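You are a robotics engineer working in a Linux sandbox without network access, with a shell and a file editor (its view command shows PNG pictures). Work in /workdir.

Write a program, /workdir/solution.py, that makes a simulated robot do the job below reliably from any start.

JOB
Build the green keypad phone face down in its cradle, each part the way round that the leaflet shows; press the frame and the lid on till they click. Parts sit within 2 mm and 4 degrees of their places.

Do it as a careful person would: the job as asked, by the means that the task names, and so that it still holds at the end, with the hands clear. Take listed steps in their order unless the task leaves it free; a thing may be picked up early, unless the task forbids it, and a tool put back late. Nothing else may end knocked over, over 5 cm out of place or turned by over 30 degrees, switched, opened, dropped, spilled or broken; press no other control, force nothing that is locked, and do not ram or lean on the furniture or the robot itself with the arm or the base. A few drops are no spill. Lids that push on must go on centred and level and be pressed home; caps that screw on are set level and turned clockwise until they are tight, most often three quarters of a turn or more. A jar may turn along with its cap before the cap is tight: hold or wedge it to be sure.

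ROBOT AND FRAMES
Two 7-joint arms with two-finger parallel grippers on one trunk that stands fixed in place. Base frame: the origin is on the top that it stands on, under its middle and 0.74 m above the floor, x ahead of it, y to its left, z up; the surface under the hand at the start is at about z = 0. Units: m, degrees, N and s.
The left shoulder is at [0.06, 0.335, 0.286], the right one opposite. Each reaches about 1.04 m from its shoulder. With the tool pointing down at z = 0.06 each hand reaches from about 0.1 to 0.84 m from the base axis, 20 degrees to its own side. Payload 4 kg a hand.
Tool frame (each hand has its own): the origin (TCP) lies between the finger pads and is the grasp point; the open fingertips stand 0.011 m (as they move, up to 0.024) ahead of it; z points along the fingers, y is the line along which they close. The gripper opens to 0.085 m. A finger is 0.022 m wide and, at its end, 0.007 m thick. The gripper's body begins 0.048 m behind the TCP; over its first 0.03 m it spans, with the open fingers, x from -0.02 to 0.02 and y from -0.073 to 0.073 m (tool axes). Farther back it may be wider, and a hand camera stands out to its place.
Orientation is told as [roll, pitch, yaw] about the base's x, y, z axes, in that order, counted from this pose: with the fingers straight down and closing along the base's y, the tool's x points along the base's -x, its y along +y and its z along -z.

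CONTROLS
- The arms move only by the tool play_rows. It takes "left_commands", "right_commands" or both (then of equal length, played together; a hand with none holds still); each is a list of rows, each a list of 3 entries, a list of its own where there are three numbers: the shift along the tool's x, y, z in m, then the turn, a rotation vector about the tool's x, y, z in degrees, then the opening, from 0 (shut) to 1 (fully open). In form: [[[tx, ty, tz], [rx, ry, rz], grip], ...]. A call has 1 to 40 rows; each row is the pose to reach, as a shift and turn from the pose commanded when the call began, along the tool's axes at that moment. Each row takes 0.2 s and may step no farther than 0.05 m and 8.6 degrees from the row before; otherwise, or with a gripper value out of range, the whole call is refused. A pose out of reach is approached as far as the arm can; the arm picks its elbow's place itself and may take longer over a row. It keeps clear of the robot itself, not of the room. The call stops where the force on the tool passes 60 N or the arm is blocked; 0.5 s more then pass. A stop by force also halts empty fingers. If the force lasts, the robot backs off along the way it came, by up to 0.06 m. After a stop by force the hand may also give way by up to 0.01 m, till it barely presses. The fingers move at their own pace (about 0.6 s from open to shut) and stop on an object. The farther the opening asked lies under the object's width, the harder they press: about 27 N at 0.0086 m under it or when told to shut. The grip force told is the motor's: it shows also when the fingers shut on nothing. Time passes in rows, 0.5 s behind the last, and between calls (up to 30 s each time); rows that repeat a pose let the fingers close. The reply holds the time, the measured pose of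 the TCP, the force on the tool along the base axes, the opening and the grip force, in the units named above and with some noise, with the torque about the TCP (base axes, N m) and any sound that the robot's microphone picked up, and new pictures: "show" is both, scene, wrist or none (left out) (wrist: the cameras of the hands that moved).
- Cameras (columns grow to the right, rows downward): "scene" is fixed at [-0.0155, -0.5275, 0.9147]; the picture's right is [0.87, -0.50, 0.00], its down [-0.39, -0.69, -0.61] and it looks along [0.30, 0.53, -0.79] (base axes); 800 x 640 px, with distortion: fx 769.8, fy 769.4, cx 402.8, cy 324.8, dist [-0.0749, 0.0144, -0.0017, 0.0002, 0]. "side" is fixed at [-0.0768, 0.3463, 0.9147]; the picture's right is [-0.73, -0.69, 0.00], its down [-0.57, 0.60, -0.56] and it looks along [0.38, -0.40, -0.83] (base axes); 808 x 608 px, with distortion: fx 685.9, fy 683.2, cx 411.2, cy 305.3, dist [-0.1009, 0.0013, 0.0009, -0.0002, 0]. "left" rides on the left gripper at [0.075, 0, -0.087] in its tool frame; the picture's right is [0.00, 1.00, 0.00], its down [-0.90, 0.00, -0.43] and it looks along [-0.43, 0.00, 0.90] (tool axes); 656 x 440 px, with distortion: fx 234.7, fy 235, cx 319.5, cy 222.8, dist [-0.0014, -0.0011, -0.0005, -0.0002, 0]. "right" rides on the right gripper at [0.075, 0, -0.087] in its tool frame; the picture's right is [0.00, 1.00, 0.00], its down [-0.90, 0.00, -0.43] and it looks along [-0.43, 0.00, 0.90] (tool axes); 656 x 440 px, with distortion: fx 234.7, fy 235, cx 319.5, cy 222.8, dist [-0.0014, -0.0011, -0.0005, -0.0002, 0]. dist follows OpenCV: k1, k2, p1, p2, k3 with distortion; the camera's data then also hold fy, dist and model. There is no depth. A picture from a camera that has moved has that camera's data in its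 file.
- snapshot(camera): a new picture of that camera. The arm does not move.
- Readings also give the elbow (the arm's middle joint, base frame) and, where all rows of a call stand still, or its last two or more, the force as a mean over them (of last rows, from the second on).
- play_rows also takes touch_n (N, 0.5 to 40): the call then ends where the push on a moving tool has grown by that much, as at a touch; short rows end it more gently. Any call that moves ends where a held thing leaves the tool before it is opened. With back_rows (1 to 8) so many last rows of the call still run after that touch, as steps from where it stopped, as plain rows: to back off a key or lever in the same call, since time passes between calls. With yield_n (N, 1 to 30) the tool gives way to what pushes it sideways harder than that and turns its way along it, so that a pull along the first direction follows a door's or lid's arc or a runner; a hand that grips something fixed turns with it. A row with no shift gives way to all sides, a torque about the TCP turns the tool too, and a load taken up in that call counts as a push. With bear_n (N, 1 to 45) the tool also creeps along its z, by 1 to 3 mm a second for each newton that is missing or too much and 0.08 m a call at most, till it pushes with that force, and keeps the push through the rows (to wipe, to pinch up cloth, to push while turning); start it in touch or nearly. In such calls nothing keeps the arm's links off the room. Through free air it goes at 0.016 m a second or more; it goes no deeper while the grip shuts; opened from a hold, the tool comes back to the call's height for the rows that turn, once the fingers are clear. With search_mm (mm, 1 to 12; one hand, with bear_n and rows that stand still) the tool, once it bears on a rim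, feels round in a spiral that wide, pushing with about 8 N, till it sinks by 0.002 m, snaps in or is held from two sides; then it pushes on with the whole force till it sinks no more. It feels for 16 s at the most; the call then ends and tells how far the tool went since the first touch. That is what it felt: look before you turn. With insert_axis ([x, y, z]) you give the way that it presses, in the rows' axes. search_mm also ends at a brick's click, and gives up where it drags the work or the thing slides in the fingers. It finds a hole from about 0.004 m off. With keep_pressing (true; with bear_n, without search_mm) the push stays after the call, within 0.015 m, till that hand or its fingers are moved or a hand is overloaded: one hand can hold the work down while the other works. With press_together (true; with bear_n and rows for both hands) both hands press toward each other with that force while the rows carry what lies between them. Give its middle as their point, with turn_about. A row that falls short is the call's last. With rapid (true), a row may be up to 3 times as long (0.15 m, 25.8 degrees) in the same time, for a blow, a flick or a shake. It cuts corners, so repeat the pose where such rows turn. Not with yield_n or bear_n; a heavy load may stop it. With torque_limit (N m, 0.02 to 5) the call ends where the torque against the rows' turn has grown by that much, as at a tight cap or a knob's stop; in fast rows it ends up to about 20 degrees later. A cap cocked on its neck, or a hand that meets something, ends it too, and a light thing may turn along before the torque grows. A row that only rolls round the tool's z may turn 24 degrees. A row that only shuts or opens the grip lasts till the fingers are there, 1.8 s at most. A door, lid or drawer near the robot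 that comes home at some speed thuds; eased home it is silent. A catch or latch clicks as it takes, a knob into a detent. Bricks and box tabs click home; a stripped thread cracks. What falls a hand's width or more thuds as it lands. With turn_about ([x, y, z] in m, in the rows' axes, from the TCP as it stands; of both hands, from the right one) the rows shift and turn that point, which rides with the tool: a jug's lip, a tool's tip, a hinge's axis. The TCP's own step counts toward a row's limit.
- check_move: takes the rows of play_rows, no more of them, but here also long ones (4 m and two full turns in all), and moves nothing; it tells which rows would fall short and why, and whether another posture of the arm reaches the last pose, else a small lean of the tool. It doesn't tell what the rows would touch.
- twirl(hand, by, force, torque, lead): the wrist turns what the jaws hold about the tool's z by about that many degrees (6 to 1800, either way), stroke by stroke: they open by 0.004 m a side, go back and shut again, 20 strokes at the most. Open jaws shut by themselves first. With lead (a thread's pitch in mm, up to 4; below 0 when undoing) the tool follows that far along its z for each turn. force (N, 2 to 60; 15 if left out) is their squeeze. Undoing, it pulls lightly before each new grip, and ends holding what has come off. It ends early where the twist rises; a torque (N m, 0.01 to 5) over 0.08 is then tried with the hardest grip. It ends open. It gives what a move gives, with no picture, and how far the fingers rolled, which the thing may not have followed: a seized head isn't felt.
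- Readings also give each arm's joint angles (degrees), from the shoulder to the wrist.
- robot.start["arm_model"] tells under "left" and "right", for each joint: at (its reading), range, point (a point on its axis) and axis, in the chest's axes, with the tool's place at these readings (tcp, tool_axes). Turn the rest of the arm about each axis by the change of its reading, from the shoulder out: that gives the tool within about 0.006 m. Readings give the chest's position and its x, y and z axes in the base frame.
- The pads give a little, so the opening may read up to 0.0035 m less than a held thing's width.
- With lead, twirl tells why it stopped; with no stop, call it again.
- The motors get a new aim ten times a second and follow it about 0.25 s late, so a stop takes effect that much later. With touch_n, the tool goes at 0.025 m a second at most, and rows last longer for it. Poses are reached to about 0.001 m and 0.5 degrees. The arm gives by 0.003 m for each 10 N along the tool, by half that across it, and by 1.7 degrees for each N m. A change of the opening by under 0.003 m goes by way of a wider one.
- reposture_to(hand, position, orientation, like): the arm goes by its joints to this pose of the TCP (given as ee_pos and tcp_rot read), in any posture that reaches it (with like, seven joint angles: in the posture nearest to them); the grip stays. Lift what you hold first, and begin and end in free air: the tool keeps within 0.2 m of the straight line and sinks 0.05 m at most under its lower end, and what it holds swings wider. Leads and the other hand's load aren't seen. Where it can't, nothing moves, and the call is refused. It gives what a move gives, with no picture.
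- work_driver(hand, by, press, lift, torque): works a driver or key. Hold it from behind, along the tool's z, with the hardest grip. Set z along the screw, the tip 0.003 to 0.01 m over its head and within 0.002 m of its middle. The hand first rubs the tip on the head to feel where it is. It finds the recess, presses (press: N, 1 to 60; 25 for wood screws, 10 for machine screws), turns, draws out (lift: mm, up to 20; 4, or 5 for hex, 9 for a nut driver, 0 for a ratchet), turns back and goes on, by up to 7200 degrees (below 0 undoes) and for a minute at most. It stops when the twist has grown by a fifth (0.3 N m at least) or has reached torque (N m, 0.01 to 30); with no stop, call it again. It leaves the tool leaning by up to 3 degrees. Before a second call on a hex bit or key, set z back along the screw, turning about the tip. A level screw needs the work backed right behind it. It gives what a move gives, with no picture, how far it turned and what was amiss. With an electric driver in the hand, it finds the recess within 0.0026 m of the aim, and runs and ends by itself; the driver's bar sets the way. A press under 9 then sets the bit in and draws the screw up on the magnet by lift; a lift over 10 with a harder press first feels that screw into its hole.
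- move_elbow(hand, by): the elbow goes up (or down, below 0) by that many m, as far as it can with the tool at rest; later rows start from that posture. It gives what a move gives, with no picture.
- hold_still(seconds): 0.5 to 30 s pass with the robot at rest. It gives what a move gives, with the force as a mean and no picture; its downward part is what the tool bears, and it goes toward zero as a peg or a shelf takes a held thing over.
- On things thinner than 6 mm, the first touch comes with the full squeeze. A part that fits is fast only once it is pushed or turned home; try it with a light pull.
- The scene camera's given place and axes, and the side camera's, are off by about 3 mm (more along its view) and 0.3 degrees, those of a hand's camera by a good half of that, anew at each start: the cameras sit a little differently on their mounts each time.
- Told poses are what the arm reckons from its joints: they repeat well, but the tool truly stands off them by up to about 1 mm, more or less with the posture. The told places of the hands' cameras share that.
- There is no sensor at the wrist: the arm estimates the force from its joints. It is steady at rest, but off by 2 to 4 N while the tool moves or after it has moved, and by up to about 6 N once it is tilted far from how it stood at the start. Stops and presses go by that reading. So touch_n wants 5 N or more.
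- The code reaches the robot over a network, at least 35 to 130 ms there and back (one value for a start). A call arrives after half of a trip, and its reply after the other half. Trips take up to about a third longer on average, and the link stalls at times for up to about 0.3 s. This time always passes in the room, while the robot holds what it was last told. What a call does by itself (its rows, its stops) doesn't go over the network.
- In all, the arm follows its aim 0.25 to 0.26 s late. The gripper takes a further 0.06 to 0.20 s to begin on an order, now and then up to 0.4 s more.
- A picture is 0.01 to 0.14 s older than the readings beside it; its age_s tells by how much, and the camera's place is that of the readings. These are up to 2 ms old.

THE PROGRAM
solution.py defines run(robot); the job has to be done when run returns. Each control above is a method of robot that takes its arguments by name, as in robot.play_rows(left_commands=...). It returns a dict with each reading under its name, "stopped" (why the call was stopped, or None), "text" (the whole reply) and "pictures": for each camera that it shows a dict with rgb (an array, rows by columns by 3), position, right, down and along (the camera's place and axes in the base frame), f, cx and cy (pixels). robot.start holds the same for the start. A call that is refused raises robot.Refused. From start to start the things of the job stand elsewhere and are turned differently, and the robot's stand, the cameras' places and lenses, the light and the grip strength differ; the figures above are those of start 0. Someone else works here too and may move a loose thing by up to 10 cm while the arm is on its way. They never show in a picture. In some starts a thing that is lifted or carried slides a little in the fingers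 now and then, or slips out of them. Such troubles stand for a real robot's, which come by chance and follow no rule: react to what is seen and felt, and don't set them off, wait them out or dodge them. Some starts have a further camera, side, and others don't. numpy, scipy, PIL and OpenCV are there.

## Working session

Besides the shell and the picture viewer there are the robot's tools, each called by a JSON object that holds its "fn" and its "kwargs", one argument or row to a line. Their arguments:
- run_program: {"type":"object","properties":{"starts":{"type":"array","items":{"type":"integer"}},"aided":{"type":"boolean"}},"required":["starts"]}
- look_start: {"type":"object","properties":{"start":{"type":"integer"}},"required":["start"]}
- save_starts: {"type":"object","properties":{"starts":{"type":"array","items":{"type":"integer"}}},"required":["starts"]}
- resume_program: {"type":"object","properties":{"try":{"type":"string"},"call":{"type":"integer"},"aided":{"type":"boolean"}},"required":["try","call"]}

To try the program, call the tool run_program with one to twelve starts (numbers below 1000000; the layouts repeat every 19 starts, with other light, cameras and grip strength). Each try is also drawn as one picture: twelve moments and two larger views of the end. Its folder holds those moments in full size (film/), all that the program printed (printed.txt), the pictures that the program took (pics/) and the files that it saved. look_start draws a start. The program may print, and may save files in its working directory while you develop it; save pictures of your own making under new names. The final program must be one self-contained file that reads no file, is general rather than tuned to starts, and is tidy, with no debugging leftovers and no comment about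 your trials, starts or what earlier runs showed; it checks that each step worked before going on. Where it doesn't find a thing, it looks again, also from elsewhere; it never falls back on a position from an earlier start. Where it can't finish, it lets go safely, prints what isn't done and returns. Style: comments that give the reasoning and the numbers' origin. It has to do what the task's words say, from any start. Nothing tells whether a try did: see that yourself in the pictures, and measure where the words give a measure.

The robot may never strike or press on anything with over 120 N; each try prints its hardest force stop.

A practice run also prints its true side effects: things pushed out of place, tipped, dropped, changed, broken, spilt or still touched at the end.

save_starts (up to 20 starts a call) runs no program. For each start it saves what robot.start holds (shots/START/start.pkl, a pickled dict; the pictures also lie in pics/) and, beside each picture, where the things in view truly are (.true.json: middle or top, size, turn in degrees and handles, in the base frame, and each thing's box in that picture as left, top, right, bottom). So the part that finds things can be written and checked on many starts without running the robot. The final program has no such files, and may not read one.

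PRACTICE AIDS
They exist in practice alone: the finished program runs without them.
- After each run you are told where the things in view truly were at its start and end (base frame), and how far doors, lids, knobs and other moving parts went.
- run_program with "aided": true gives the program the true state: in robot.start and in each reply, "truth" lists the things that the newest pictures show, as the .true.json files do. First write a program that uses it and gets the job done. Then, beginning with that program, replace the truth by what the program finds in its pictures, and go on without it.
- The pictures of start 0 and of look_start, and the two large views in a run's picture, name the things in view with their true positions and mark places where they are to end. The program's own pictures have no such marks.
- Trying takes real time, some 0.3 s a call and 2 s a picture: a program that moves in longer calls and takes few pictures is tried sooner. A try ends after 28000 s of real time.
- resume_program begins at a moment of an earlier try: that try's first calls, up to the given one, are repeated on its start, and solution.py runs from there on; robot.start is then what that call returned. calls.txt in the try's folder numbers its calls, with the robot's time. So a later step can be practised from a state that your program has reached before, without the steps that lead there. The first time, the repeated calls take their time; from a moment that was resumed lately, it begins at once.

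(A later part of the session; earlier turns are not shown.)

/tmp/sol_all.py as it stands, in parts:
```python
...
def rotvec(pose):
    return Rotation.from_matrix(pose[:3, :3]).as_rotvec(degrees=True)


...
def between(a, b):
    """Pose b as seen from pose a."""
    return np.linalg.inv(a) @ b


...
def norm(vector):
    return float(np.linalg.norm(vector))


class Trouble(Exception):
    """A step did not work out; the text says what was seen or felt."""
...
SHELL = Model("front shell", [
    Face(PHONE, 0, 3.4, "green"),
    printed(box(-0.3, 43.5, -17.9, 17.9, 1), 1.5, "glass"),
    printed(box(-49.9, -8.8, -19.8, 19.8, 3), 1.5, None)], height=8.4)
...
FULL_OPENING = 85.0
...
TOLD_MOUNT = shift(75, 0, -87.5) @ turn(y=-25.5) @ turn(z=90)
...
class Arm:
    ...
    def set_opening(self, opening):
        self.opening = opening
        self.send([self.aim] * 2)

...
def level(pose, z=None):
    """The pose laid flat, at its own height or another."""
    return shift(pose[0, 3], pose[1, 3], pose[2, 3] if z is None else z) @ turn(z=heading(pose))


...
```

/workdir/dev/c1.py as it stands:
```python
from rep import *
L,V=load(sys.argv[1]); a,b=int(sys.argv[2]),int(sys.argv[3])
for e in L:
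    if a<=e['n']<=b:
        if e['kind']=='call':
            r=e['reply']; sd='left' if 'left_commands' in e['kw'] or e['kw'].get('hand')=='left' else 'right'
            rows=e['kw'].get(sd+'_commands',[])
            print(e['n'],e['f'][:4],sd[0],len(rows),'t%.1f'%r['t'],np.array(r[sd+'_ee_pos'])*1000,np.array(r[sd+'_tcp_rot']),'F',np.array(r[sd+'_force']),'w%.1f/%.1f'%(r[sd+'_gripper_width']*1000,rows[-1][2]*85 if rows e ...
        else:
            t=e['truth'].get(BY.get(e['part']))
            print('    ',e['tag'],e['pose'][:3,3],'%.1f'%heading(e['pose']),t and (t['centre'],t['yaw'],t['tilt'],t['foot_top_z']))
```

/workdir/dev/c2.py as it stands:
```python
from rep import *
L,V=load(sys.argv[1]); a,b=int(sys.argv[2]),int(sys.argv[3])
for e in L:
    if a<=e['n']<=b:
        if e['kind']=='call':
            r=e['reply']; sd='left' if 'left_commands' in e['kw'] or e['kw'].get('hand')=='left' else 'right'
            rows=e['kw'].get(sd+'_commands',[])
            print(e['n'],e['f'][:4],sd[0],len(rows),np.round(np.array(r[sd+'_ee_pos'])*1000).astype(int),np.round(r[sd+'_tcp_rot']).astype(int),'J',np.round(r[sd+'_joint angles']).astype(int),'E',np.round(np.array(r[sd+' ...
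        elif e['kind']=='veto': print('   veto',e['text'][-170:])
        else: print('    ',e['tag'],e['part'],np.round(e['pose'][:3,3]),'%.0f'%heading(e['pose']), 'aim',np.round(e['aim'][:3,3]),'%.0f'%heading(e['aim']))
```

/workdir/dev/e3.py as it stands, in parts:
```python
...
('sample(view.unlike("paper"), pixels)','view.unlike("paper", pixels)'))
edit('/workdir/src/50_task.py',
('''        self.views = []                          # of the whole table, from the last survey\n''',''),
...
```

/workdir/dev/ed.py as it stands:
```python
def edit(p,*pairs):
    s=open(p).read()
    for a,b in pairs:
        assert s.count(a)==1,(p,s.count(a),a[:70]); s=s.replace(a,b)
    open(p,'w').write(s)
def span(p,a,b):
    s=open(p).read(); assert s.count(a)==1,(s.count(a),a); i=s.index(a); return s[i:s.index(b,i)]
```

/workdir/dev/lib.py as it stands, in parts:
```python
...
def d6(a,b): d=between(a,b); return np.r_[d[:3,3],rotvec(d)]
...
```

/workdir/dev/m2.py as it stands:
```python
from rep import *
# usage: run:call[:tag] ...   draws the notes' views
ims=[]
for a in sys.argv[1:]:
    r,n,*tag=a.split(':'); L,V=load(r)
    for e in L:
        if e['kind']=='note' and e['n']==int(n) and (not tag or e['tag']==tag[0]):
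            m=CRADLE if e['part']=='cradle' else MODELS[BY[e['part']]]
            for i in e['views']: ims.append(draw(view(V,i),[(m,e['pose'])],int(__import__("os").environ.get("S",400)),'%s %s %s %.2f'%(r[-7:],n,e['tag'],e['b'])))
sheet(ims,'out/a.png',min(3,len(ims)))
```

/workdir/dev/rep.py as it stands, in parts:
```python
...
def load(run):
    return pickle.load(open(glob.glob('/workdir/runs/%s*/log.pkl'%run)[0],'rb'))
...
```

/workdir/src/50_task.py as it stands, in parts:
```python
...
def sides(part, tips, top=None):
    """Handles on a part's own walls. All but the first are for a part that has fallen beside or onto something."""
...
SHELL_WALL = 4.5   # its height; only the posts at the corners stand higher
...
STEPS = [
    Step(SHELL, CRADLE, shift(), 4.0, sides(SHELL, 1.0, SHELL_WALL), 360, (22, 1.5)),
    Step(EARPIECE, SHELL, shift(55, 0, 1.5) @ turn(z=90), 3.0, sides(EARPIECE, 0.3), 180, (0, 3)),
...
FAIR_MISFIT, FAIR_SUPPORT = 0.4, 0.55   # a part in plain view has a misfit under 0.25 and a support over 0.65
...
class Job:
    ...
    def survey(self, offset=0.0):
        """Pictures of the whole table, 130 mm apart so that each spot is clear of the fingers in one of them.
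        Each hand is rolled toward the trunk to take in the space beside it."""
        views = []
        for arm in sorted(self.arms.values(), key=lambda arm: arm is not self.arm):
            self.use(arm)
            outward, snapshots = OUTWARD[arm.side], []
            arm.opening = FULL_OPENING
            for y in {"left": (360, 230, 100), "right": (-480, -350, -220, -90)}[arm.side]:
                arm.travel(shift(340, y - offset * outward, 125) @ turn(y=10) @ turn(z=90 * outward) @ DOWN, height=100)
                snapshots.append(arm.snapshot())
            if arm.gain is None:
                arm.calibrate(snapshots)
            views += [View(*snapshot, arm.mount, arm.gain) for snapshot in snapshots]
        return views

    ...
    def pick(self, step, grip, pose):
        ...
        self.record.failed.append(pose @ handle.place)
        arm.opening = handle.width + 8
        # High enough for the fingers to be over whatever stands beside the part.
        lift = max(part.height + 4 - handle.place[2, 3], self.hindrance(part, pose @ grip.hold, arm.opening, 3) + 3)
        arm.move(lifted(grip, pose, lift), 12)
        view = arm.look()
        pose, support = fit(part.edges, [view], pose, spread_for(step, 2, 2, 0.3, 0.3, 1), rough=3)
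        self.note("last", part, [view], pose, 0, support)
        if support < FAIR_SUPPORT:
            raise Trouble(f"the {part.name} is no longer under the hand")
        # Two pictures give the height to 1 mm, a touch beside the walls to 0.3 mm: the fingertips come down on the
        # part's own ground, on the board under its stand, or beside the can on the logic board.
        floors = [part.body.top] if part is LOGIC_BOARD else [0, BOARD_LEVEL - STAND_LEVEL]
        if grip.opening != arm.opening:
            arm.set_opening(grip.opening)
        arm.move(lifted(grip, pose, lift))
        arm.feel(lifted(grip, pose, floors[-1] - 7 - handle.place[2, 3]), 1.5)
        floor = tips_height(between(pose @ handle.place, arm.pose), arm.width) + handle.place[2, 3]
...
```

View /workdir/out/a.png

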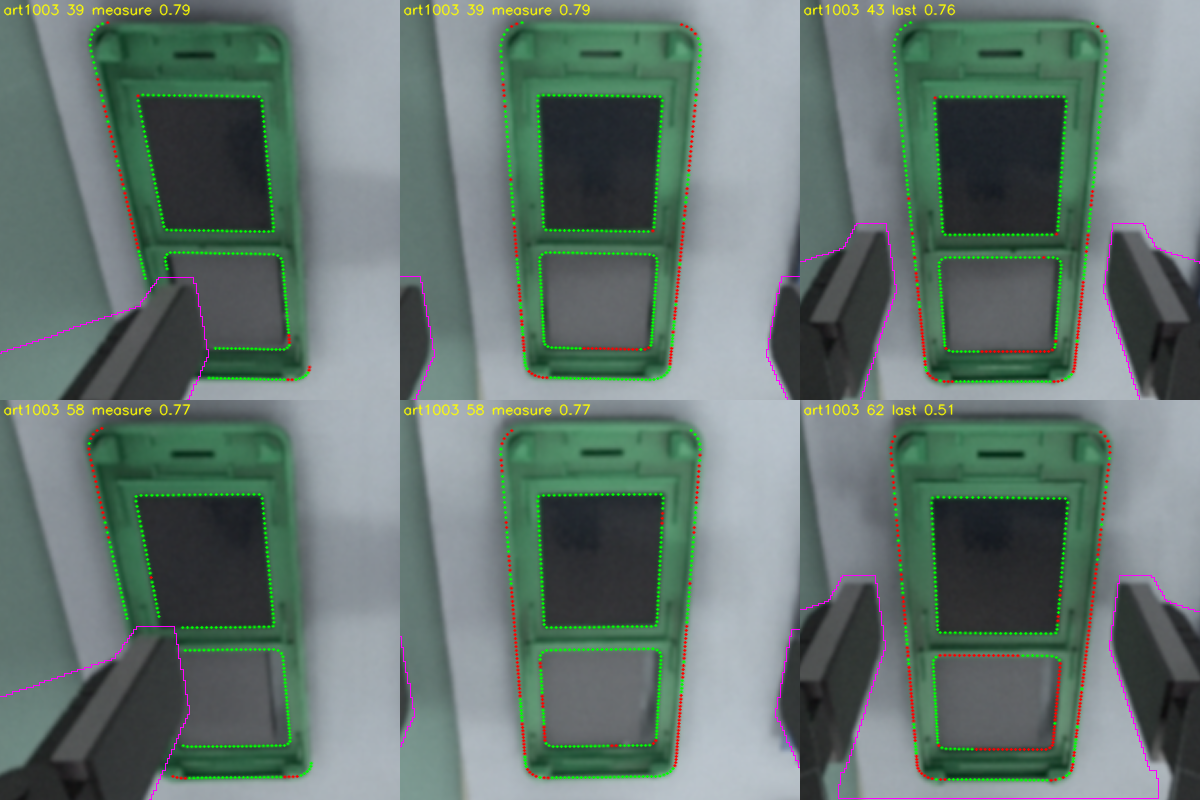

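```bash
cd /workdir; python dev/c1.py 038_start1003 122 131; rm -f out/a.png; python dev/m2.py 038_start1003:121:cradle 038_start1003:130:cradle; python - <<'E'
import sys; sys.path.insert(0,'dev')
from rep import *
L,V=load('038_start1003')
for e in L:
    if e['kind']=='note' and e['n'] in(121,130) and e['tag']=='cradle':
        for i in e['views']:
            p=V[i][0]; print(e['n'],p.get('age_s'),np.array(p['position'])*1000,(V[i][1]@TOLD_MOUNT)[:3,3],V[i][2])
E
```

```text
123 play l 3 t164.2 [372.1 -120.3 48.8] [0.1 -0.1 179.7] F [0.5 -2.5 0.1] w0.0/0.0 21.7  
124 play l 1 t165.1 [372.1 -119.4 42.6] [0.0 0.0 179.7] F [0.6 -1.8 0.5] w0.0/0.0 21.8  
125 play l 12 t167.8 [372.8 -120.3 37.6] [0.1 0.0 179.7] F [1.4 -1.5 1.6] w0.0/0.0 17.0 stopped in row 10 (left hand): the force on the tool changed 
     touch [372.8 -120.3 37.6] 179.7 None
126 play l 3 t169.0 [372.2 -119.8 47.7] [0.1 0.1 179.7] F [1.4 -1.7 -0.3] w0.0/0.0 21.5  
127 play l 1 t169.9 [372.6 -120.5 49.0] [0.2 0.1 179.7] F [1.3 -1.3 0.4] w84.4/85.0 1.2  
129 play l 2 t171.2 [317.2 -119.9 48.5] [0.0 0.0 179.8] F [1.1 -0.4 1.2] w85.3/85.0 0.0  
     cradle [350.7 -119.9 11.9] -0.0 None
     trouble [317.2 -119.9 48.5] 179.8 None
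131 play l 2 t172.6 [317.3 -119.8 48.8] [0.0 -0.1 179.8] F [0.9 -0.6 1.3] w85.3/85.0 0.0  
121 0.035 [425.1 -118.7 135.9] [424.4 -120.0 136.3] 85.3
121 0.054 [370.2 -118.5 136.8] [369.7 -119.5 136.6] 85.3
130 0.039 [447.6 -118.4 135.5] [447.4 -120.6 136.6] 84.4
130 0.041 [392.9 -118.8 136.5] [392.2 -120.2 136.0] 85.3
```

View /workdir/out/a.png

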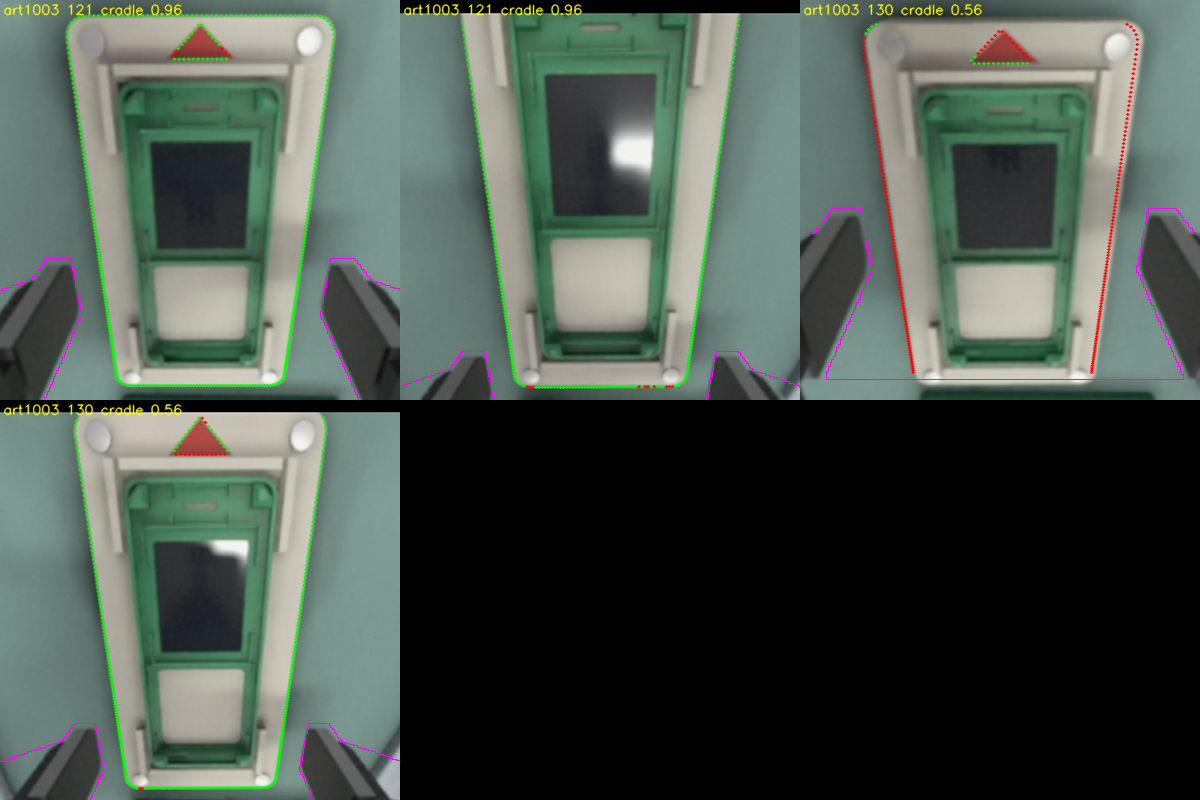

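```bash
cd /workdir; cat > dev/w1.py <<'E'
from rep import *
np.set_printoptions(formatter={'float':lambda x:'%.2f'%x})
for run in sys.argv[1:]:
    L,V=load(run)
    side={}; tag={}
    for e in L:
        if e['kind']=='note':
            for i in e['views']: side[i]=e['side']; tag.setdefault(i,(e['n'],e['tag']))
    for sd in('left','right'):
        ids=[i for i in side if side[i]==sd]
        M=[]
        for i in ids:
            p=V[i][0]; C=np.eye(4); C[:3,:3]=np.c_[p['right'],p['down'],p['along']]; C[:3,3]=np.array(p['position'])*1000
            M.append(d6(TOLD_MOUNT,between(V[i][1],C)))
        M=np.array(M); m=np.median(M,0); D=M-m
        print(run,sd,len(ids),'median',m,'sd',D.std(0),'found',d6(TOLD_MOUNT,V[ids[0]][3]))
        for i,d in zip(ids,D):
            if norm(d[:3])>0.45 or norm(d[3:])>0.25: print('    ',tag[i],d,V[i][0].get('age_s'))
print({k:v for k,v in V[5][0].items() if k!='png'})
E
python dev/w1.py 038_start1003 035_start310 038_start402; sed -n 30,40p runs/038_start1003/calls.txt
```

```text
038_start1003 left 102 median [-1.21 -0.58 -0.09 -0.07 -0.06 0.04] sd [0.76 0.52 0.34 0.06 0.05 0.04] found [-0.49 -0.20 1.39 0.00 0.00 -0.00]
     (39, 'measure') [0.07 -0.35 -0.62 0.04 0.00 -0.10] 0.025
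     (43, 'last') [-0.49 -0.02 0.09 -0.04 -0.00 0.04] 0.04
     (58, 'measure') [0.18 -0.35 -0.36 0.03 -0.10 0.02] 0.038
     (58, 'measure') [0.71 0.08 -0.26 0.03 -0.08 0.01] 0.027
     (83, 'measure') [0.26 -0.31 -0.40 0.07 -0.03 0.06] 0.049
     (89, 'measure') [-0.37 -0.49 -0.11 -0.03 0.03 0.03] 0.043
     (102, 'held') [-0.54 -0.04 -0.12 0.01 0.04 -0.00] 0.029
     (130, 'cradle') [-0.98 -0.03 1.04 -0.08 -0.10 -0.07] 0.039
     (130, 'cradle') [-0.15 0.17 -0.66 -0.02 0.07 0.00] 0.041
     (138, 'measure') [-0.12 0.46 -0.23 0.00 -0.01 0.07] 0.025
     (152, 'held') [-0.04 -0.05 0.54 0.02 0.03 -0.00] 0.046
     (183, 'measure') [1.39 -1.11 -0.13 0.09 -0.10 -0.01] 0.035
     (183, 'measure') [0.99 -1.08 -0.45 0.07 -0.06 -0.07] 0.037
     (187, 'last') [1.33 -0.76 -0.41 0.10 -0.09 0.00] 0.025
     (199, 'held') [1.36 -0.98 -0.18 0.06 -0.03 0.02] 0.04
     (202, 'held') [1.42 -0.76 -0.48 0.10 -0.02 -0.01] 0.04
     (204, 'held') [1.42 -0.62 -0.30 0.13 -0.06 -0.01] 0.05
     (215, 'cradle') [1.82 -0.62 -0.08 0.10 -0.02 -0.01] 0.034
     (215, 'cradle') [1.82 -1.11 -0.46 0.04 -0.03 -0.02] 0.03
     (225, 'cradle') [1.84 -0.85 -0.52 0.14 -0.07 -0.08] 0.054
     (225, 'cradle') [1.58 -0.67 -0.21 0.13 0.02 -0.04] 0.033
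     (261, 'cradle') [0.22 0.32 -0.23 -0.05 -0.02 0.04] 0.049
     (271, 'cradle') [0.49 -0.02 -0.06 -0.14 0.02 0.05] 0.032
     (277, 'measure') [-0.06 0.39 0.48 0.00 -0.11 -0.02] 0.023
     (277, 'measure') [0.54 0.17 0.26 -0.04 -0.11 -0.02] 0.045
     (295, 'held') [-0.14 0.06 0.47 -0.02 -0.01 -0.03] 0.052
     (521, 'measure') [-0.29 0.02 0.78 -0.04 -0.06 -0.01] 0.042
     (558, 'cradle') [-0.06 0.45 0.13 0.04 0.05 -0.01] 0.037
     (565, 'measure') [-0.30 0.58 0.09 0.03 0.08 0.00] 0.047
     (565, 'measure') [-0.18 0.57 -0.11 -0.06 -0.02 -0.07] 0.026
     (569, 'last') [-0.18 0.55 -0.35 -0.03 0.03 0.02] 0.037
     (577, 'held') [-0.35 0.34 0.41 0.02 0.06 -0.03] 0.034
     (606, 'cradle') [-0.11 0.37 0.32 -0.13 0.00 0.04] 0.056
     (621, 'measure') [0.16 1.93 1.04 0.06 0.15 -0.01] 0.035
     (621, 'measure') [1.02 1.82 0.76 0.06 0.02 0.05] 0.037
     (625, 'last') [0.85 1.58 0.60 0.05 0.12 0.06] 0.041
     (633, 'held') [0.82 1.89 0.72 0.02 0.13 0.09] 0.05
     (636, 'held') [2.32 0.58 0.43 0.08 0.09 -0.02] 0.037
     (638, 'held') [2.51 0.84 0.31 0.18 0.06 0.03] 0.05
     (648, 'cradle') [2.71 0.84 0.31 0.16 0.04 0.03] 0.055
     (648, 'cradle') [2.41 0.82 0.81 0.05 0.08 0.02] 0.037
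     (660, 'cradle') [2.27 0.88 0.38 0.14 0.06 0.05] 0.044
     (660, 'cradle') [2.57 0.71 0.26 0.07 0.10 0.05] 0.03
038_start1003 right 30 median [0.24 0.27 -0.61 0.08 -0.01 0.07] sd [0.25 0.48 0.20 0.09 0.05 0.03] found [-0.03 -0.66 -1.73 0.00 0.00 -0.00]
     (367, 'measure') [0.22 -0.23 -0.42 0.06 -0.09 -0.04] 0.026
     (385, 'held') [-0.18 -1.07 0.01 -0.16 -0.03 -0.00] 0.031
     (387, 'held') [-0.03 -1.37 -0.30 -0.18 0.01 0.07] 0.034
     (401, 'cradle') [-0.41 -0.93 -0.07 -0.19 -0.00 0.05] 0.031
     (401, 'cradle') [-0.61 -1.03 -0.66 -0.18 -0.09 -0.02] 0.05
     (413, 'cradle') [-0.31 -0.66 -0.36 -0.26 -0.12 -0.02] 0.05
     (435, 'held') [0.13 0.58 -0.05 0.07 0.02 0.02] 0.026
     (495, 'cradle') [-0.55 0.37 -0.16 0.03 0.08 0.02] 0.041
     (505, 'cradle') [-0.05 0.50 0.23 0.01 0.04 0.02] 0.035
035_start310 left 86 median [0.97 -0.43 0.02 0.01 0.02 -0.07] sd [0.77 0.40 0.24 0.04 0.04 0.03] found [-0.06 -0.09 0.06 0.00 0.00 -0.00]
     (81, 'measure') [-1.33 -0.82 -0.25 0.04 0.08 0.01] 0.115
     (81, 'measure') [-1.15 -0.61 -0.30 -0.09 -0.05 -0.01] 0.097
     (85, 'last') [-1.53 -0.85 -0.60 0.00 -0.03 -0.04] 0.101
     (94, 'held') [-1.30 -0.66 -0.07 -0.06 -0.02 -0.01] 0.094
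     (97, 'held') [-0.95 -0.79 -0.27 -0.00 -0.07 0.03] 0.121
     (99, 'held') [-1.24 -0.46 -0.59 -0.01 -0.00 0.08] 0.115
     (110, 'cradle') [-1.47 -0.91 0.01 -0.06 0.00 -0.03] 0.108
     (110, 'cradle') [-1.18 -0.62 -0.26 -0.03 -0.01 -0.03] 0.096
     (119, 'cradle') [-1.30 -0.63 -0.23 -0.06 -0.02 0.05] 0.123
     (119, 'cradle') [-0.99 -0.69 -0.22 0.03 0.02 0.01] 0.102
     (295, 'held') [0.33 0.30 0.02 0.01 0.01 -0.04] 0.095
     (300, 'held') [0.62 0.00 -0.11 0.08 -0.05 0.01] 0.104
     (302, 'held') [0.16 -0.50 0.16 -0.06 -0.01 0.03] 0.122
     (331, 'measure') [-0.00 -0.58 -0.20 0.00 0.04 -0.04] 0.121
     (360, 'cradle') [0.45 0.05 0.20 -0.05 0.00 0.05] 0.12
     (369, 'cradle') [0.37 0.43 0.21 0.01 -0.03 0.01] 0.109
     (377, 'measure') [-0.39 -0.19 0.46 -0.03 -0.03 -0.00] 0.114
     (401, 'cradle') [0.49 0.10 -0.19 0.02 0.02 -0.00] 0.105
     (432, 'held') [0.16 0.44 0.06 0.04 0.04 0.05] 0.1
     (434, 'held') [0.12 0.45 0.19 0.06 -0.02 0.01] 0.115
     (477, 'held') [0.52 -0.12 0.04 0.01 -0.01 0.02] 0.121
     (479, 'held') [0.17 0.47 -0.47 0.04 -0.00 0.01] 0.115
     (513, 'measure') [-0.75 -0.44 -0.36 0.02 -0.04 -0.04] 0.123
     (513, 'measure') [-0.81 -0.87 -0.64 0.01 0.02 -0.02] 0.098
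     (517, 'last') [-0.91 -0.42 -0.70 0.02 -0.01 0.05] 0.112
     (524, 'held') [-0.87 -0.95 -0.26 -0.02 0.06 -0.02] 0.107
     (527, 'held') [-2.01 0.39 0.36 0.04 0.03 -0.04] 0.1
     (529, 'held') [-2.05 0.74 0.20 -0.05 0.07 0.01] 0.091
     (539, 'cradle') [-2.35 0.52 0.10 0.05 0.08 0.01] 0.117
     (539, 'cradle') [-1.55 0.56 0.48 0.04 0.04 -0.05] 0.116
     (551, 'cradle') [-1.84 0.76 0.10 0.00 0.04 0.06] 0.097
     (551, 'cradle') [-2.17 0.82 -0.06 -0.03 -0.00 -0.04] 0.109
     (559, 'cradle') [-2.07 0.28 0.16 0.03 0.02 -0.00] 0.096
     (559, 'cradle') [-1.92 0.69 0.57 0.03 0.06 -0.02] 0.124
     (571, 'cradle') [-1.81 0.58 0.12 -0.04 0.08 0.02] 0.105
     (571, 'cradle') [-2.01 0.06 0.27 -0.04 0.04 -0.00] 0.093
035_start310 right 32 median [0.42 0.29 -0.40 0.00 0.02 -0.08] sd [0.18 0.22 0.16 0.03 0.03 0.02] found [0.82 0.69 0.77 0.00 0.00 -0.00]
     (164, 'cradle') [-0.43 -0.07 0.22 -0.04 -0.00 -0.01] 0.095
     (186, 'cradle') [0.21 0.51 0.11 0.05 -0.02 -0.03] 0.094
     (216, 'cradle') [0.05 0.58 0.21 -0.03 -0.00 -0.04] 0.115
     (231, 'measure') [0.04 0.21 -0.55 0.02 -0.10 0.01] 0.113
038_start402 left 93 median [1.20 -0.05 0.14 0.02 -0.04 0.00] sd [0.59 0.43 0.30 0.05 0.04 0.04] found [0.12 0.48 1.61 0.00 0.00 -0.00]
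     (49, 'held') [0.25 0.44 0.34 0.03 0.01 0.05] 0.034
     (101, 'measure') [-0.27 -0.12 0.35 -0.03 0.02 0.02] 0.014
     (105, 'last') [-0.05 0.03 0.68 -0.04 -0.01 -0.02] 0.044
     (125, 'measure') [0.13 0.51 0.47 0.03 -0.01 0.06] 0.033
     (125, 'measure') [0.32 0.16 0.44 -0.02 -0.02 -0.06] 0.016
     (129, 'last') [-0.13 0.06 0.45 0.01 -0.01 -0.00] 0.044
     (147, 'measure') [-0.11 -0.06 0.45 -0.00 -0.01 -0.02] 0.033
     (164, 'measure') [-0.07 0.63 0.48 0.01 -0.01 0.01] 0.036
     (168, 'last') [0.04 0.31 0.47 0.05 0.02 0.08] 0.022
     (195, 'cradle') [0.02 -0.36 1.06 -0.29 -0.13 -0.09] 0.034
     (207, 'cradle') [0.17 -0.19 0.48 0.00 -0.04 0.00] 0.045
     (213, 'measure') [-1.01 -1.15 -0.65 0.05 0.12 0.03] 0.026
     (213, 'measure') [-1.48 -0.91 -0.35 -0.04 -0.00 -0.02] 0.029
     (217, 'last') [-1.32 -1.08 -0.68 -0.01 -0.01 -0.03] 0.017
     (228, 'held') [-0.93 -1.47 -0.40 -0.08 0.00 0.04] 0.025
     (231, 'held') [-0.48 -1.16 -0.32 -0.13 -0.01 0.08] 0.025
     (233, 'held') [-0.98 -0.92 -0.63 -0.08 0.02 0.07] 0.014
     (244, 'cradle') [-1.22 -1.26 -0.81 -0.04 0.07 -0.02] 0.013
     (244, 'cradle') [-0.72 -1.20 -0.49 -0.03 -0.01 0.02] 0.023
     (253, 'cradle') [-1.13 -1.21 -0.52 0.01 0.04 0.03] 0.027
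     (253, 'cradle') [-1.56 -0.93 -0.43 0.03 0.04 0.01] 0.017
     (322, 'measure') [0.35 -0.33 -0.07 -0.01 0.04 -0.01] 0.029
     (523, 'measure') [0.01 0.00 -0.46 0.04 -0.02 -0.04] 0.043
     (527, 'last') [-0.12 -0.34 0.29 -0.04 0.04 -0.01] 0.033
     (566, 'measure') [0.19 -0.37 -0.30 -0.04 -0.04 -0.05] 0.022
     (604, 'cradle') [0.18 0.36 0.22 0.02 -0.06 0.03] 0.014
     (629, 'held') [-0.11 0.37 0.44 0.04 -0.03 -0.02] 0.044
     (671, 'held') [0.41 -0.08 0.18 0.04 0.02 0.02] 0.033
     (717, 'measure') [-2.30 0.20 0.04 0.00 0.01 0.05] 0.036
     (717, 'measure') [-2.42 0.79 0.10 0.01 -0.01 0.06] 0.015
     (723, 'last') [-2.21 0.51 -0.10 0.00 0.03 -0.01] 0.041
     (731, 'held') [-2.20 0.64 -0.34 -0.00 0.06 0.07] 0.042
038_start402 right 36 median [0.17 0.54 -0.41 0.03 -0.03 0.01] sd [0.22 0.18 0.18 0.04 0.03 0.04] found [0.61 -0.88 1.92 0.00 0.00 -0.00]
     (268, 'measure') [0.38 -0.45 -0.21 -0.00 -0.01 0.06] 0.029
     (414, 'measure') [0.11 0.00 0.44 0.00 -0.00 -0.01] 0.018
     (430, 'held') [0.57 0.15 0.04 0.04 -0.06 0.01] 0.031
     (433, 'held') [0.42 -0.09 0.18 -0.02 -0.00 0.04] 0.043
     (457, 'cradle') [0.45 0.04 0.13 0.01 -0.03 0.05] 0.019
     (463, 'measure') [0.36 0.36 0.49 -0.03 0.01 0.08] 0.015
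     (478, 'held') [0.36 -0.28 0.04 -0.00 0.01 0.05] 0.022
{'position': array([0.35, -0.27, 0.21]), 'right': array([0.98, -0.00, -0.17]), 'down': array([0.07, -0.90, 0.42]), 'along': array([-0.16, -0.43, -0.89]), 'f': 234.7, 'cx': 319.5, 'cy': 222.8, 'fy': 235.0, 'dist': array([-0.00, -0.00, -0.00, -0.00, 0.00]), 'model': 'radial', 'age_s': 0.029}
30 48.1 s snapshot
31 48.3 s check_move
32 49.7 s play_rows
33 49.9 s snapshot
34 62.3 s check_move
35 65.5 s play_rows
36 65.6 s snapshot
37 65.8 s check_move
38 66.8 s play_rows
39 67.0 s snapshot
40 68.1 s check_move
```

```bash
cd /workdir; python dev/rep.py 038_start402 shell | head -24; python dev/c1.py 038_start402 40 52 | cut -c1-200;  python dev/c1.py 038_start402 106 116 | cut -c1-200; python dev/c1.py 038_start402 130 137 | cut -c1-200; python - <<'E'
import sys; sys.path.insert(0,'dev')
from rep import *
L,V=load('038_start1003')
print([e['reply']['text'] for e in L if e['kind']=='call' and e['n']==50][0][:600])
E
rm -f out/a.png; python dev/m2.py 038_start402:101 038_start402:105 038_start402:125 038_start402:129
```

```text
== 038_start402
29 l survey   shell 0.02 0.00 [330.0 297.8 15.0 0.0 0.0 8.0]
35 l measure  shell 0.02 0.87 [331.7 298.2 16.0 0.5 -0.5 9.7]
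39 l last     shell 0.00 0.91 [331.5 298.0 16.2 0.5 -0.4 9.8]
41 l ground   shell -7.97 0.00 [331.5 298.0 16.2 0.5 -0.4 9.8]
47 l closed   shell 53.80 21.40 [331.1 297.9 15.2 0.5 -0.2 9.7]
49 l held     shell 0.00 0.95 [332.5 297.9 40.1 0.0 -0.6 8.9] in tool [1.0 0.1 20.4]
51 l trouble  shell 0.00 0.00 [354.4 205.7 60.1 -179.0 -8.3 -0.1]
81 r survey   shell 0.00 0.00 [347.5 237.5 0.0 0.0 0.0 12.0]
89 r measure  shell 0.10 0.84 [351.1 232.6 15.7 -16.1 -1.6 10.4]
101 l measure  shell 0.07 0.77 [351.1 233.0 16.5 -15.4 -1.2 10.1]
105 l last     shell 0.00 0.80 [351.1 232.9 16.7 -15.4 -1.5 10.1]
107 l ground   shell 1.08 0.00 [351.1 232.9 16.7 -15.4 -1.5 10.1]
115 l closed   shell 48.00 3.00 [351.1 232.9 16.7 -15.4 -1.5 10.1]
115 l trouble  shell 0.00 0.00 [350.0 238.0 40.2 164.1 14.9 2.1]
125 l measure  shell 0.07 0.85 [350.3 233.0 16.0 -13.7 -1.4 10.5]
129 l last     shell 0.00 0.89 [350.2 232.8 16.1 -13.7 -1.6 10.4]
131 l ground   shell -1.27 0.00 [350.2 232.8 16.1 -13.7 -1.6 10.4]
136 l closed   shell 51.50 1.30 [350.2 232.8 16.1 -13.7 -1.6 10.4]
136 l trouble  shell 0.00 0.00 [349.6 235.1 36.8 172.8 15.4 1.8]
147 l measure  shell 0.05 0.83 [350.1 233.8 15.6 -13.5 -1.3 10.3]
152 l dragged  shell 15.00 0.00 [365.1 233.8 15.6 -13.5 -1.3 10.3]
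164 l measure  shell 0.06 0.81 [355.4 233.2 15.9 -13.8 -1.5 10.6]
168 l last     shell 0.00 0.85 [355.3 233.0 16.1 -13.9 -1.6 10.7]
40 play l 1 t50.5 [330.6 298.0 48.7] [-0.4 0.7 -170.1] F [0.6 0.3 0.3] w62.4/62.0 0.1  
41 play l 18 t54.7 [331.4 297.6 26.6] [-0.6 0.3 -170.1] F [1.0 1.9 0.9] w62.4/62.0 0.6 stopped in row 18 (left hand): the force on the tool changed 
     ground [331.5 298.0 16.2] 9.8 None
42 play l 5 t56.3 [330.2 298.3 36.2] [-0.7 0.3 -170.1] F [-0.7 0.1 -0.8] w62.4/62.0 0.1  
43 play l 4 t57.6 [331.5 297.6 36.1] [-0.7 0.3 -170.1] F [1.1 -0.8 1.4] w62.4/62.0 0.0  
44 play l 4 t59.0 [331.1 297.7 36.3] [-0.7 0.3 -170.1] F [0.7 -2.5 2.7] w62.4/62.0 0.1  
45 play l 2 t60.1 [331.1 297.7 36.3] [-0.7 0.3 -170.6] F [0.7 -2.0 2.7] w55.4/55.2 0.1  
46 play l 2 t61.2 [331.0 297.7 36.2] [-0.7 0.3 -170.6] F [0.4 -1.8 2.6] w53.8/51.0 8.6  
47 play l 2 t62.4 [331.1 297.7 36.3] [-0.7 0.3 -170.6] F [0.6 -1.9 3.1] w53.8/47.5 21.4  
     closed [331.1 297.9 15.2] 9.7 None
48 play l 5 t63.9 [331.4 297.5 60.5] [-0.7 0.3 -170.6] F [0.8 -2.0 -1.4] w53.8/47.5 21.1  
     held [332.5 297.9 40.1] 8.9 None
51 play l 8 t65.6 [354.4 205.7 60.1] [-0.8 0.1 -174.7] F [0.9 -0.1 -0.7] w47.6/47.5 0.1 stopped in row 5 (left hand): the held thing left the tool;  
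     trouble [354.4 205.7 60.1] -174.7 None
52 play l 2 t66.7 [354.2 206.1 60.0] [-0.8 0.0 -174.7] F [1.1 -0.8 -0.4] w53.4/53.6 0.1  
106 play l 1 t142.4 [350.0 241.7 48.5] [15.5 0.0 -170.0] F [1.4 0.4 0.9] w62.4/62.0 0.1  
107 play l 18 t145.5 [350.8 238.1 35.4] [15.4 0.0 -170.0] F [0.8 1.4 1.0] w62.4/62.0 0.2 stopped in row 12 (left hand): the force on the tool changed 
     ground [351.1 232.9 16.7] 10.1 None
108 play l 4 t146.8 [349.8 238.0 37.5] [15.4 0.0 -169.5] F [1.5 0.7 -0.4] w62.4/62.0 0.1  
109 play l 4 t148.2 [350.2 239.0 37.4] [15.4 0.0 -169.5] F [1.0 -0.3 -0.8] w62.4/62.0 0.0  
110 play l 4 t149.5 [349.5 238.4 37.5] [15.4 0.0 -169.5] F [1.4 0.0 -0.3] w62.4/62.0 0.1  
111 play l 4 t150.9 [350.6 238.2 38.1] [15.4 0.0 -169.5] F [0.5 -1.3 -0.1] w62.4/62.0 0.1  
112 play l 4 t152.2 [349.6 238.7 38.0] [15.4 0.0 -169.5] F [1.9 -1.8 -0.7] w62.4/62.0 0.0  
113 play l 2 t153.4 [349.6 238.6 37.9] [15.4 0.0 -169.5] F [2.1 -1.6 -0.9] w55.4/55.2 0.0  
114 play l 2 t154.5 [349.7 238.6 38.0] [15.4 0.0 -169.5] F [1.6 -0.9 -0.9] w53.4/51.0 7.0  
115 play l 2 t155.7 [350.0 238.0 40.2] [15.3 0.1 -169.6] F [0.9 -2.6 4.3] w48.0/47.5 3.0  
     closed [351.1 232.9 16.7] 10.1 None
     trouble [350.0 238.0 40.2] -169.6 None
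116 play l 2 t157.3 [349.8 238.0 39.9] [15.2 0.0 -169.5] F [2.0 0.1 0.0] w53.8/54.0 0.0  
130 play l 1 t166.4 [349.5 236.6 48.9] [7.4 0.5 -169.4] F [0.4 -0.6 0.9] w62.0/62.0 0.0  
131 play l 18 t169.6 [349.9 234.9 33.5] [7.5 0.4 -169.4] F [0.3 1.6 3.4] w62.0/62.0 0.1 stopped in row 13 (left hand): the force on the tool changed 
     ground [350.2 232.8 16.1] 10.4 None
132 play l 4 t170.9 [350.1 235.3 35.2] [6.7 0.3 -169.4] F [1.6 1.5 -0.2] w62.0/62.0 0.1  
133 play l 4 t172.2 [349.6 234.3 35.5] [6.7 0.3 -169.4] F [1.3 -0.1 -0.8] w62.0/62.0 0.2  
134 play l 4 t173.6 [349.9 235.1 35.3] [6.7 0.3 -169.4] F [1.2 -0.3 -1.8] w62.0/62.0 0.0  
135 play l 2 t174.8 [350.2 234.9 35.9] [6.8 0.3 -169.9] F [1.0 -0.5 -1.4] w55.4/55.2 0.5  
136 play l 2 t175.9 [349.6 235.1 36.8] [6.6 0.6 -169.8] F [0.3 -0.2 0.4] w51.5/51.0 1.3  
     closed [350.2 232.8 16.1] 10.4 None
     trouble [349.6 235.1 36.8] -169.9 None
137 play l 2 t177.1 [349.5 235.3 35.6] [6.6 0.6 -169.8] F [0.7 0.4 -1.8] w57.7/57.5 0.0  
t: 82.1
left_ee_pos: [0.354, 0.149, 0.0398]
left_tcp_rot: [1.6, 0.8, -176.2]
left_force: [-0.7, -1.2, 2.3]
left_mean force: [-0.37, -0.18, 2.99]
left_moment: [0.15, 0.1, -0.17]
left_gripper_width: 0.0456
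left_finger_force: 0.0
left_joint angles: [32.8, 32.0, 2.9, 126.9, -7.0, 19.7, -27.6]
left_elbow: [0.2509, 0.213, 0.642]
right_ee_pos: [0.1499, -0.7199, 0.2001]
right_tcp_rot: [0.1, 0.0, 102.9]
right_force: [0.2, -0.7, -1.0]
right_mean force: [0.32, -0.83, -0.85]
right_moment: [-0.03, 0.0, -0.02]
right_gripper_width: 0.0853
right_finger_force: 0.2
right_joint angles: [-50.2, 21.1, 36.1, 105.4,
```

View /workdir/out/a.png

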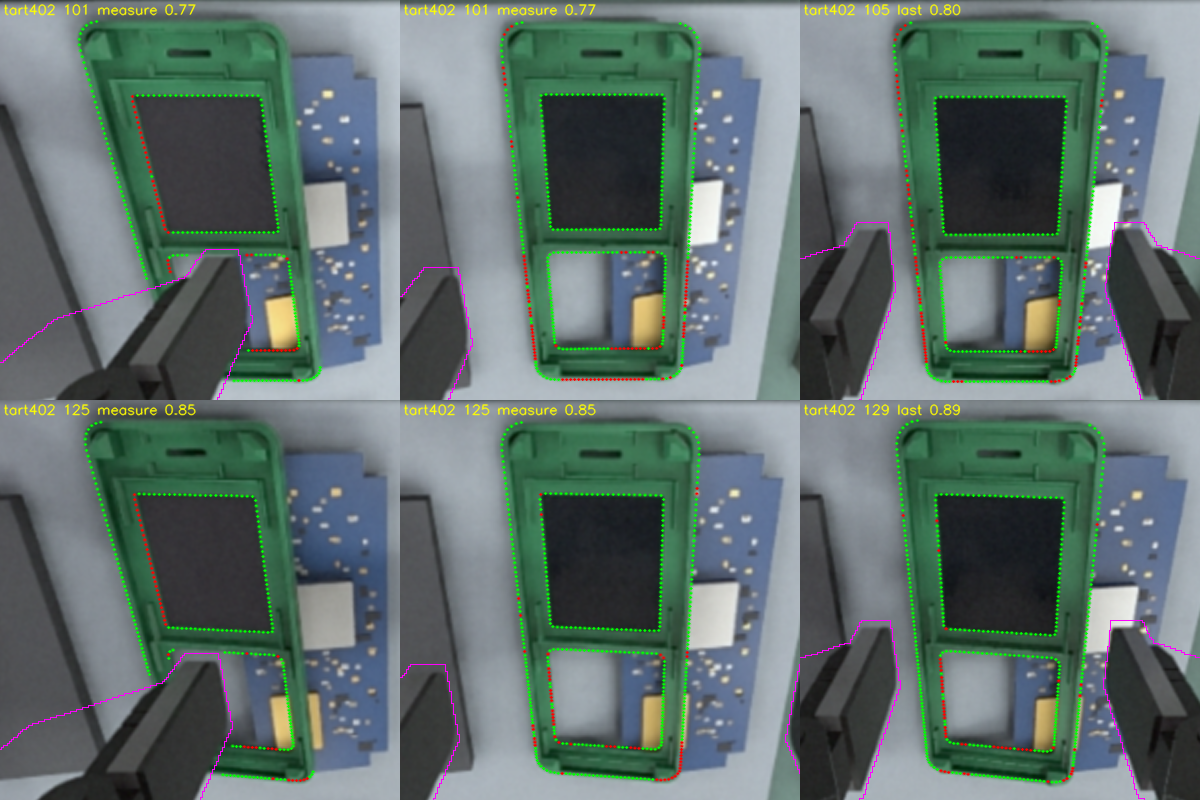

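```bash
cd /workdir; cat > dev/w2.py <<'E'
from rep import *
import collections
S=collections.defaultdict(list)
for r in sorted(glob.glob('/workdir/runs/03[0578]*/log.pkl')):
    try: L,V=pickle.load(open(r,'rb'))
    except Exception: continue
    seen=set()
    for k,e in enumerate(L):
        if e['kind']=='note' and e['tag']=='closed' and e['part'] not in seen:
            seen.add(e['part'])
            calls=[c for c in L[max(0,k-4):k] if c['kind']=='call']
            z=[c['reply'][e['side']+'_ee_pos'][2]*1000 for c in calls]
            p=e['pose']; rv=rotvec(between(level(p),p))
            S[e['part']].append((rv[0],rv[1],p[2,3],z[-1]-z[0],e['a'],e['b']))
for k,v in S.items():
    v=np.array(v); print('%-16s'%k,len(v),'roll sd %.2f max %.1f pitch sd %.2f max %.1f'%(v[:,0].std(),abs(v[:,0]).max(),v[:,1].std(),abs(v[:,1]).max()),'z %.1f+-%.1f'%(v[:,2].mean(),v[:,2].std()),'rise',np.sort(v[:,3])[-3:],'w',np.sort(v[:,4])[[0,1,-1]],'F',np.sort(v[:,5])[[0,1,-1]])
print(np.array(S['front shell'])[:,0])
E
python dev/w2.py
```

```text
front shell      24 roll sd 0.69 max 1.3 pitch sd 0.30 max 0.8 z 15.3+-0.3 rise [0.3 0.3 3.2] w [45.6 53.8 54.1] F [0.0 12.3 30.4]
earpiece         24 roll sd 0.05 max 0.2 pitch sd 0.13 max 0.3 z 14.9+-0.3 rise [0.3 0.4 0.7] w [8.7 8.7 18.1] F [7.7 8.6 34.3]
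display          24 roll sd 0.33 max 0.8 pitch sd 0.38 max 1.1 z 15.0+-0.4 rise [0.4 0.6 1.2] w [39.9 39.9 40.2] F [12.0 12.0 25.9]
keypad           24 roll sd 0.30 max 1.2 pitch sd 0.27 max 1.0 z 15.0+-0.4 rise [0.2 0.2 0.2] w [43.9 43.9 44.2] F [12.2 12.3 30.7]
logic board      24 roll sd 0.24 max 0.6 pitch sd 0.15 max 0.4 z 14.4+-0.4 rise [0.3 0.3 0.3] w [25.8 25.8 26.1] F [12.6 14.6 31.7]
middle frame     24 roll sd 0.62 max 2.1 pitch sd 0.86 max 3.2 z 3.8+-3.7 rise [0.4 0.4 0.6] w [53.8 53.9 54.1] F [12.3 12.8 26.8]
vibration motor  24 roll sd 0.04 max 0.1 pitch sd 0.17 max 0.6 z 14.9+-0.3 rise [0.4 0.4 0.5] w [6.6 6.7 7.3] F [5.9 8.8 40.3]
square camera    24 roll sd 0.12 max 0.4 pitch sd 0.24 max 0.6 z 15.0+-0.3 rise [0.3 0.9 2.4] w [8.4 10.6 11.3] F [0.4 12.0 25.0]
loudspeaker      24 roll sd 0.10 max 0.4 pitch sd 0.22 max 0.8 z 15.0+-0.3 rise [0.2 0.3 0.4] w [19.6 19.7 20.1] F [11.3 12.0 27.2]
battery          24 roll sd 0.98 max 2.2 pitch sd 0.91 max 2.8 z 15.4+-0.4 rise [0.2 0.4 0.4] w [37.8 37.9 38.4] F [12.8 13.7 31.1]
lid              24 roll sd 2.26 max 7.3 pitch sd 2.61 max 5.7 z 3.1+-3.0 rise [0.6 0.8 1.3] w [53.8 53.9 54.1] F [12.4 12.5 31.1]
[0.7 0.3 0.9 0.2 1.2 0.6 0.6 0.6 1.1 0.8 0.3 0.3 0.2 0.5 -0.6 -0.8 -0.1 0.7 -1.2 0.5 -0.9 0.6 -1.3 -0.1]
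```

```bash
cd /workdir/dev; cat > e4.py <<'E'
from ed import *
edit('/workdir/src/50_task.py',
('sides(SHELL, 1.0, SHELL_WALL)','sides(SHELL, 0.3, SHELL_WALL)'),
('''        arm.opening = FULL_OPENING
        slanting =''','''        arm.set_opening(FULL_OPENING)   # ahead of the move, as fingers that fly open shake the camera
        slanting ='''),
('''        if support < FAIR_SUPPORT:
            raise Trouble(f"the {part.name} is no longer''','''        if support < FAIR_SUPPORT - 0.1:   # from so near, a small error in its height costs support
            raise Trouble(f"the {part.name} is no longer'''))
E
python e4.py; python c2.py 038_start1003 355 392 | cut -c1-220; echo; python rep.py 035_start319 frame | head -3; python rep.py 035_start300 frame | head -3
```

```text
356 play l 18 [512 378 174] [   0    0 -143] J [  5  28  17  97  -9  57 -23] E [258 318 657]  
357 play l 16 [150 720 199] [   0    0 -103] J [-52  21  34 105 -14  58  14] E [151 455 677]  
358 play l 2 [149 719 199] [   0    0 -103] J [-52  21  34 106 -14  58  14] E [151 455 677]  
359 play l 2 [150 720 200] [   0    0 -103] J [-52  21  34 105 -14  58  14] E [151 455 677]  
360 move l 0 [150 720 200] [   0    0 -103] J [-64  19  18 105  -7  57   7] E [118 459 682]  
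362 play r 18 [ 301 -516  120] [   0   11 -126] J [-55  19  -7 127 -14  37 114] E [ 135 -446  683]  
363 play r 13 [ 197 -401   63] [  0  20 -32] J [-49  30 -26 140  18  34 155] E [ 192 -492  651]  
366 play r 2 [ 171 -444   63] [  0  20 -32] J [-63  31 -30 139  27  37 158] E [ 151 -525  647]  
     measure middle frame [167.0 -446.0 0.0] 148 aim [170.0 -444.0 63.0] -32
369 play r 1 [ 169 -447   60] [  0  24 -32] J [-63  35 -29 135  26  42 158] E [ 163 -543  634]  
370 play r 2 [ 168 -447   39] [  0  25 -32] J [-60  38 -27 136  29  38 156] E [ 183 -559  617]  
     last middle frame [167.0 -446.0 0.0] 148 aim [169.0 -447.0 39.0] -32
372 play r 1 [ 168 -447   39] [  0  25 -32] J [-60  38 -27 136  29  38 156] E [ 183 -558  617]  
373 play r 20 [ 168 -447   21] [  0  25 -32] J [-58  42 -24 136  32  35 153] E [ 200 -569  603] stopped in row 14 (right hand): the force on the tool change 
     ground middle frame [167.0 -446.0 0.0] 148 aim [168.0 -447.0 21.0] -32
374 play r 4 [ 169 -448   25] [  0  25 -32] J [-58  41 -25 136  31  36 154] E [ 199 -568  603]  
375 play r 4 [ 168 -447   25] [  0  25 -32] J [-58  41 -25 136  31  36 154] E [ 199 -568  604]  
376 play r 2 [ 168 -448   25] [  0  25 -32] J [-59  41 -25 136  31  36 154] E [ 198 -569  604]  
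377 play r 2 [ 168 -447   25] [  0  25 -32] J [-59  41 -25 136  31  36 154] E [ 198 -569  604]  
378 play r 2 [ 168 -447   25] [  0  25 -32] J [-59  41 -25 136  31  36 154] E [ 198 -569  604]  
     closed middle frame [167.0 -446.0 -0.0] 148 aim [169.0 -447.0 25.0] -32
379 play r 8 [ 169 -447   64] [  0  25 -32] J [-63  35 -30 135  26  44 158] E [ 162 -544  634]  
     held middle frame [167.0 -446.0 39.0] 148 aim [169.0 -447.0 63.0] -32
   veto  22, 23, 24, 25, 26, 27, 28, 29 (row 20: joint 6, 7 at its end (1 is at the shoulder); short by 0.024 m and 8.0 degrees; another posture of the arm reaches the last pose)
383 play r 18 [ 307 -224   88] [   0    0 -133] J [ 20  19  -4 136   3  25  21] E [ 193 -288  683]  
384 play r 11 [ 350 -121   56] [  0  25 179] J [ 79  35  37 142   5  -8 -56] E [111 -93 629]  
     held middle frame [352.0 -120.0 31.0] -0 aim [350.0 -120.0 56.0] 180
     cradle cradle [350.0 -120.0 13.0] -0 aim [350.0 -120.0 56.0] 180
     base front shell [351.0 -120.0 13.0] 0 aim [350.0 -120.0 56.0] 180
386 play r 1 [ 349 -120   48] [  0  25 180] J [ 79  36  36 142   5  -9 -57] E [115 -85 624]  
     held middle frame [351.0 -120.0 23.0] 0 aim [349.0 -120.0 49.0] 180
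     cradle cradle [350.0 -120.0 12.0] -0 aim [349.0 -120.0 49.0] 180
     base front shell [350.0 -120.0 12.0] -0 aim [349.0 -120.0 49.0] 180
388 play r 4 [ 350 -120   46] [  0  25 179] J [ 78  36  35 142   5 -10 -57] E [117 -83 622]  
389 play r 2 [ 350 -120   46] [  0  25 179] J [ 78  36  35 142   5 -10 -57] E [117 -83 622]  
390 play r 2 [ 348 -120   46] [  0  26 179] J [ 81  37  37 142   3 -10 -57] E [108 -76 618]  
391 play r 4 [ 348 -119   46] [  0  26 179] J [ 81  37  37 142   3 -10 -57] E [108 -77 618]  
392 play r 4 [ 349 -120   46] [  0  26 179] J [ 80  37  37 142   3 -10 -57] E [109 -77 618]  

== 035_start319
32 l survey   frame 0.08 0.00 [0.2 -4.1 3.0 0.0 0.0 -0.0] z 0-12 t0
274 r measure  frame 0.72 0.06 [2.1 -55.1 20.8 -0.8 -1.5 -20.3] z 0-12 t0
== 035_start300
31 l survey   frame 0.08 0.00 [-0.3 -3.3 3.0 0.0 0.0 -0.0] z 0-12 t0
226 r survey   frame 0.09 0.00 [-1.0 -2.2 3.0 0.0 0.0 -0.0] z 0-12 t0
```

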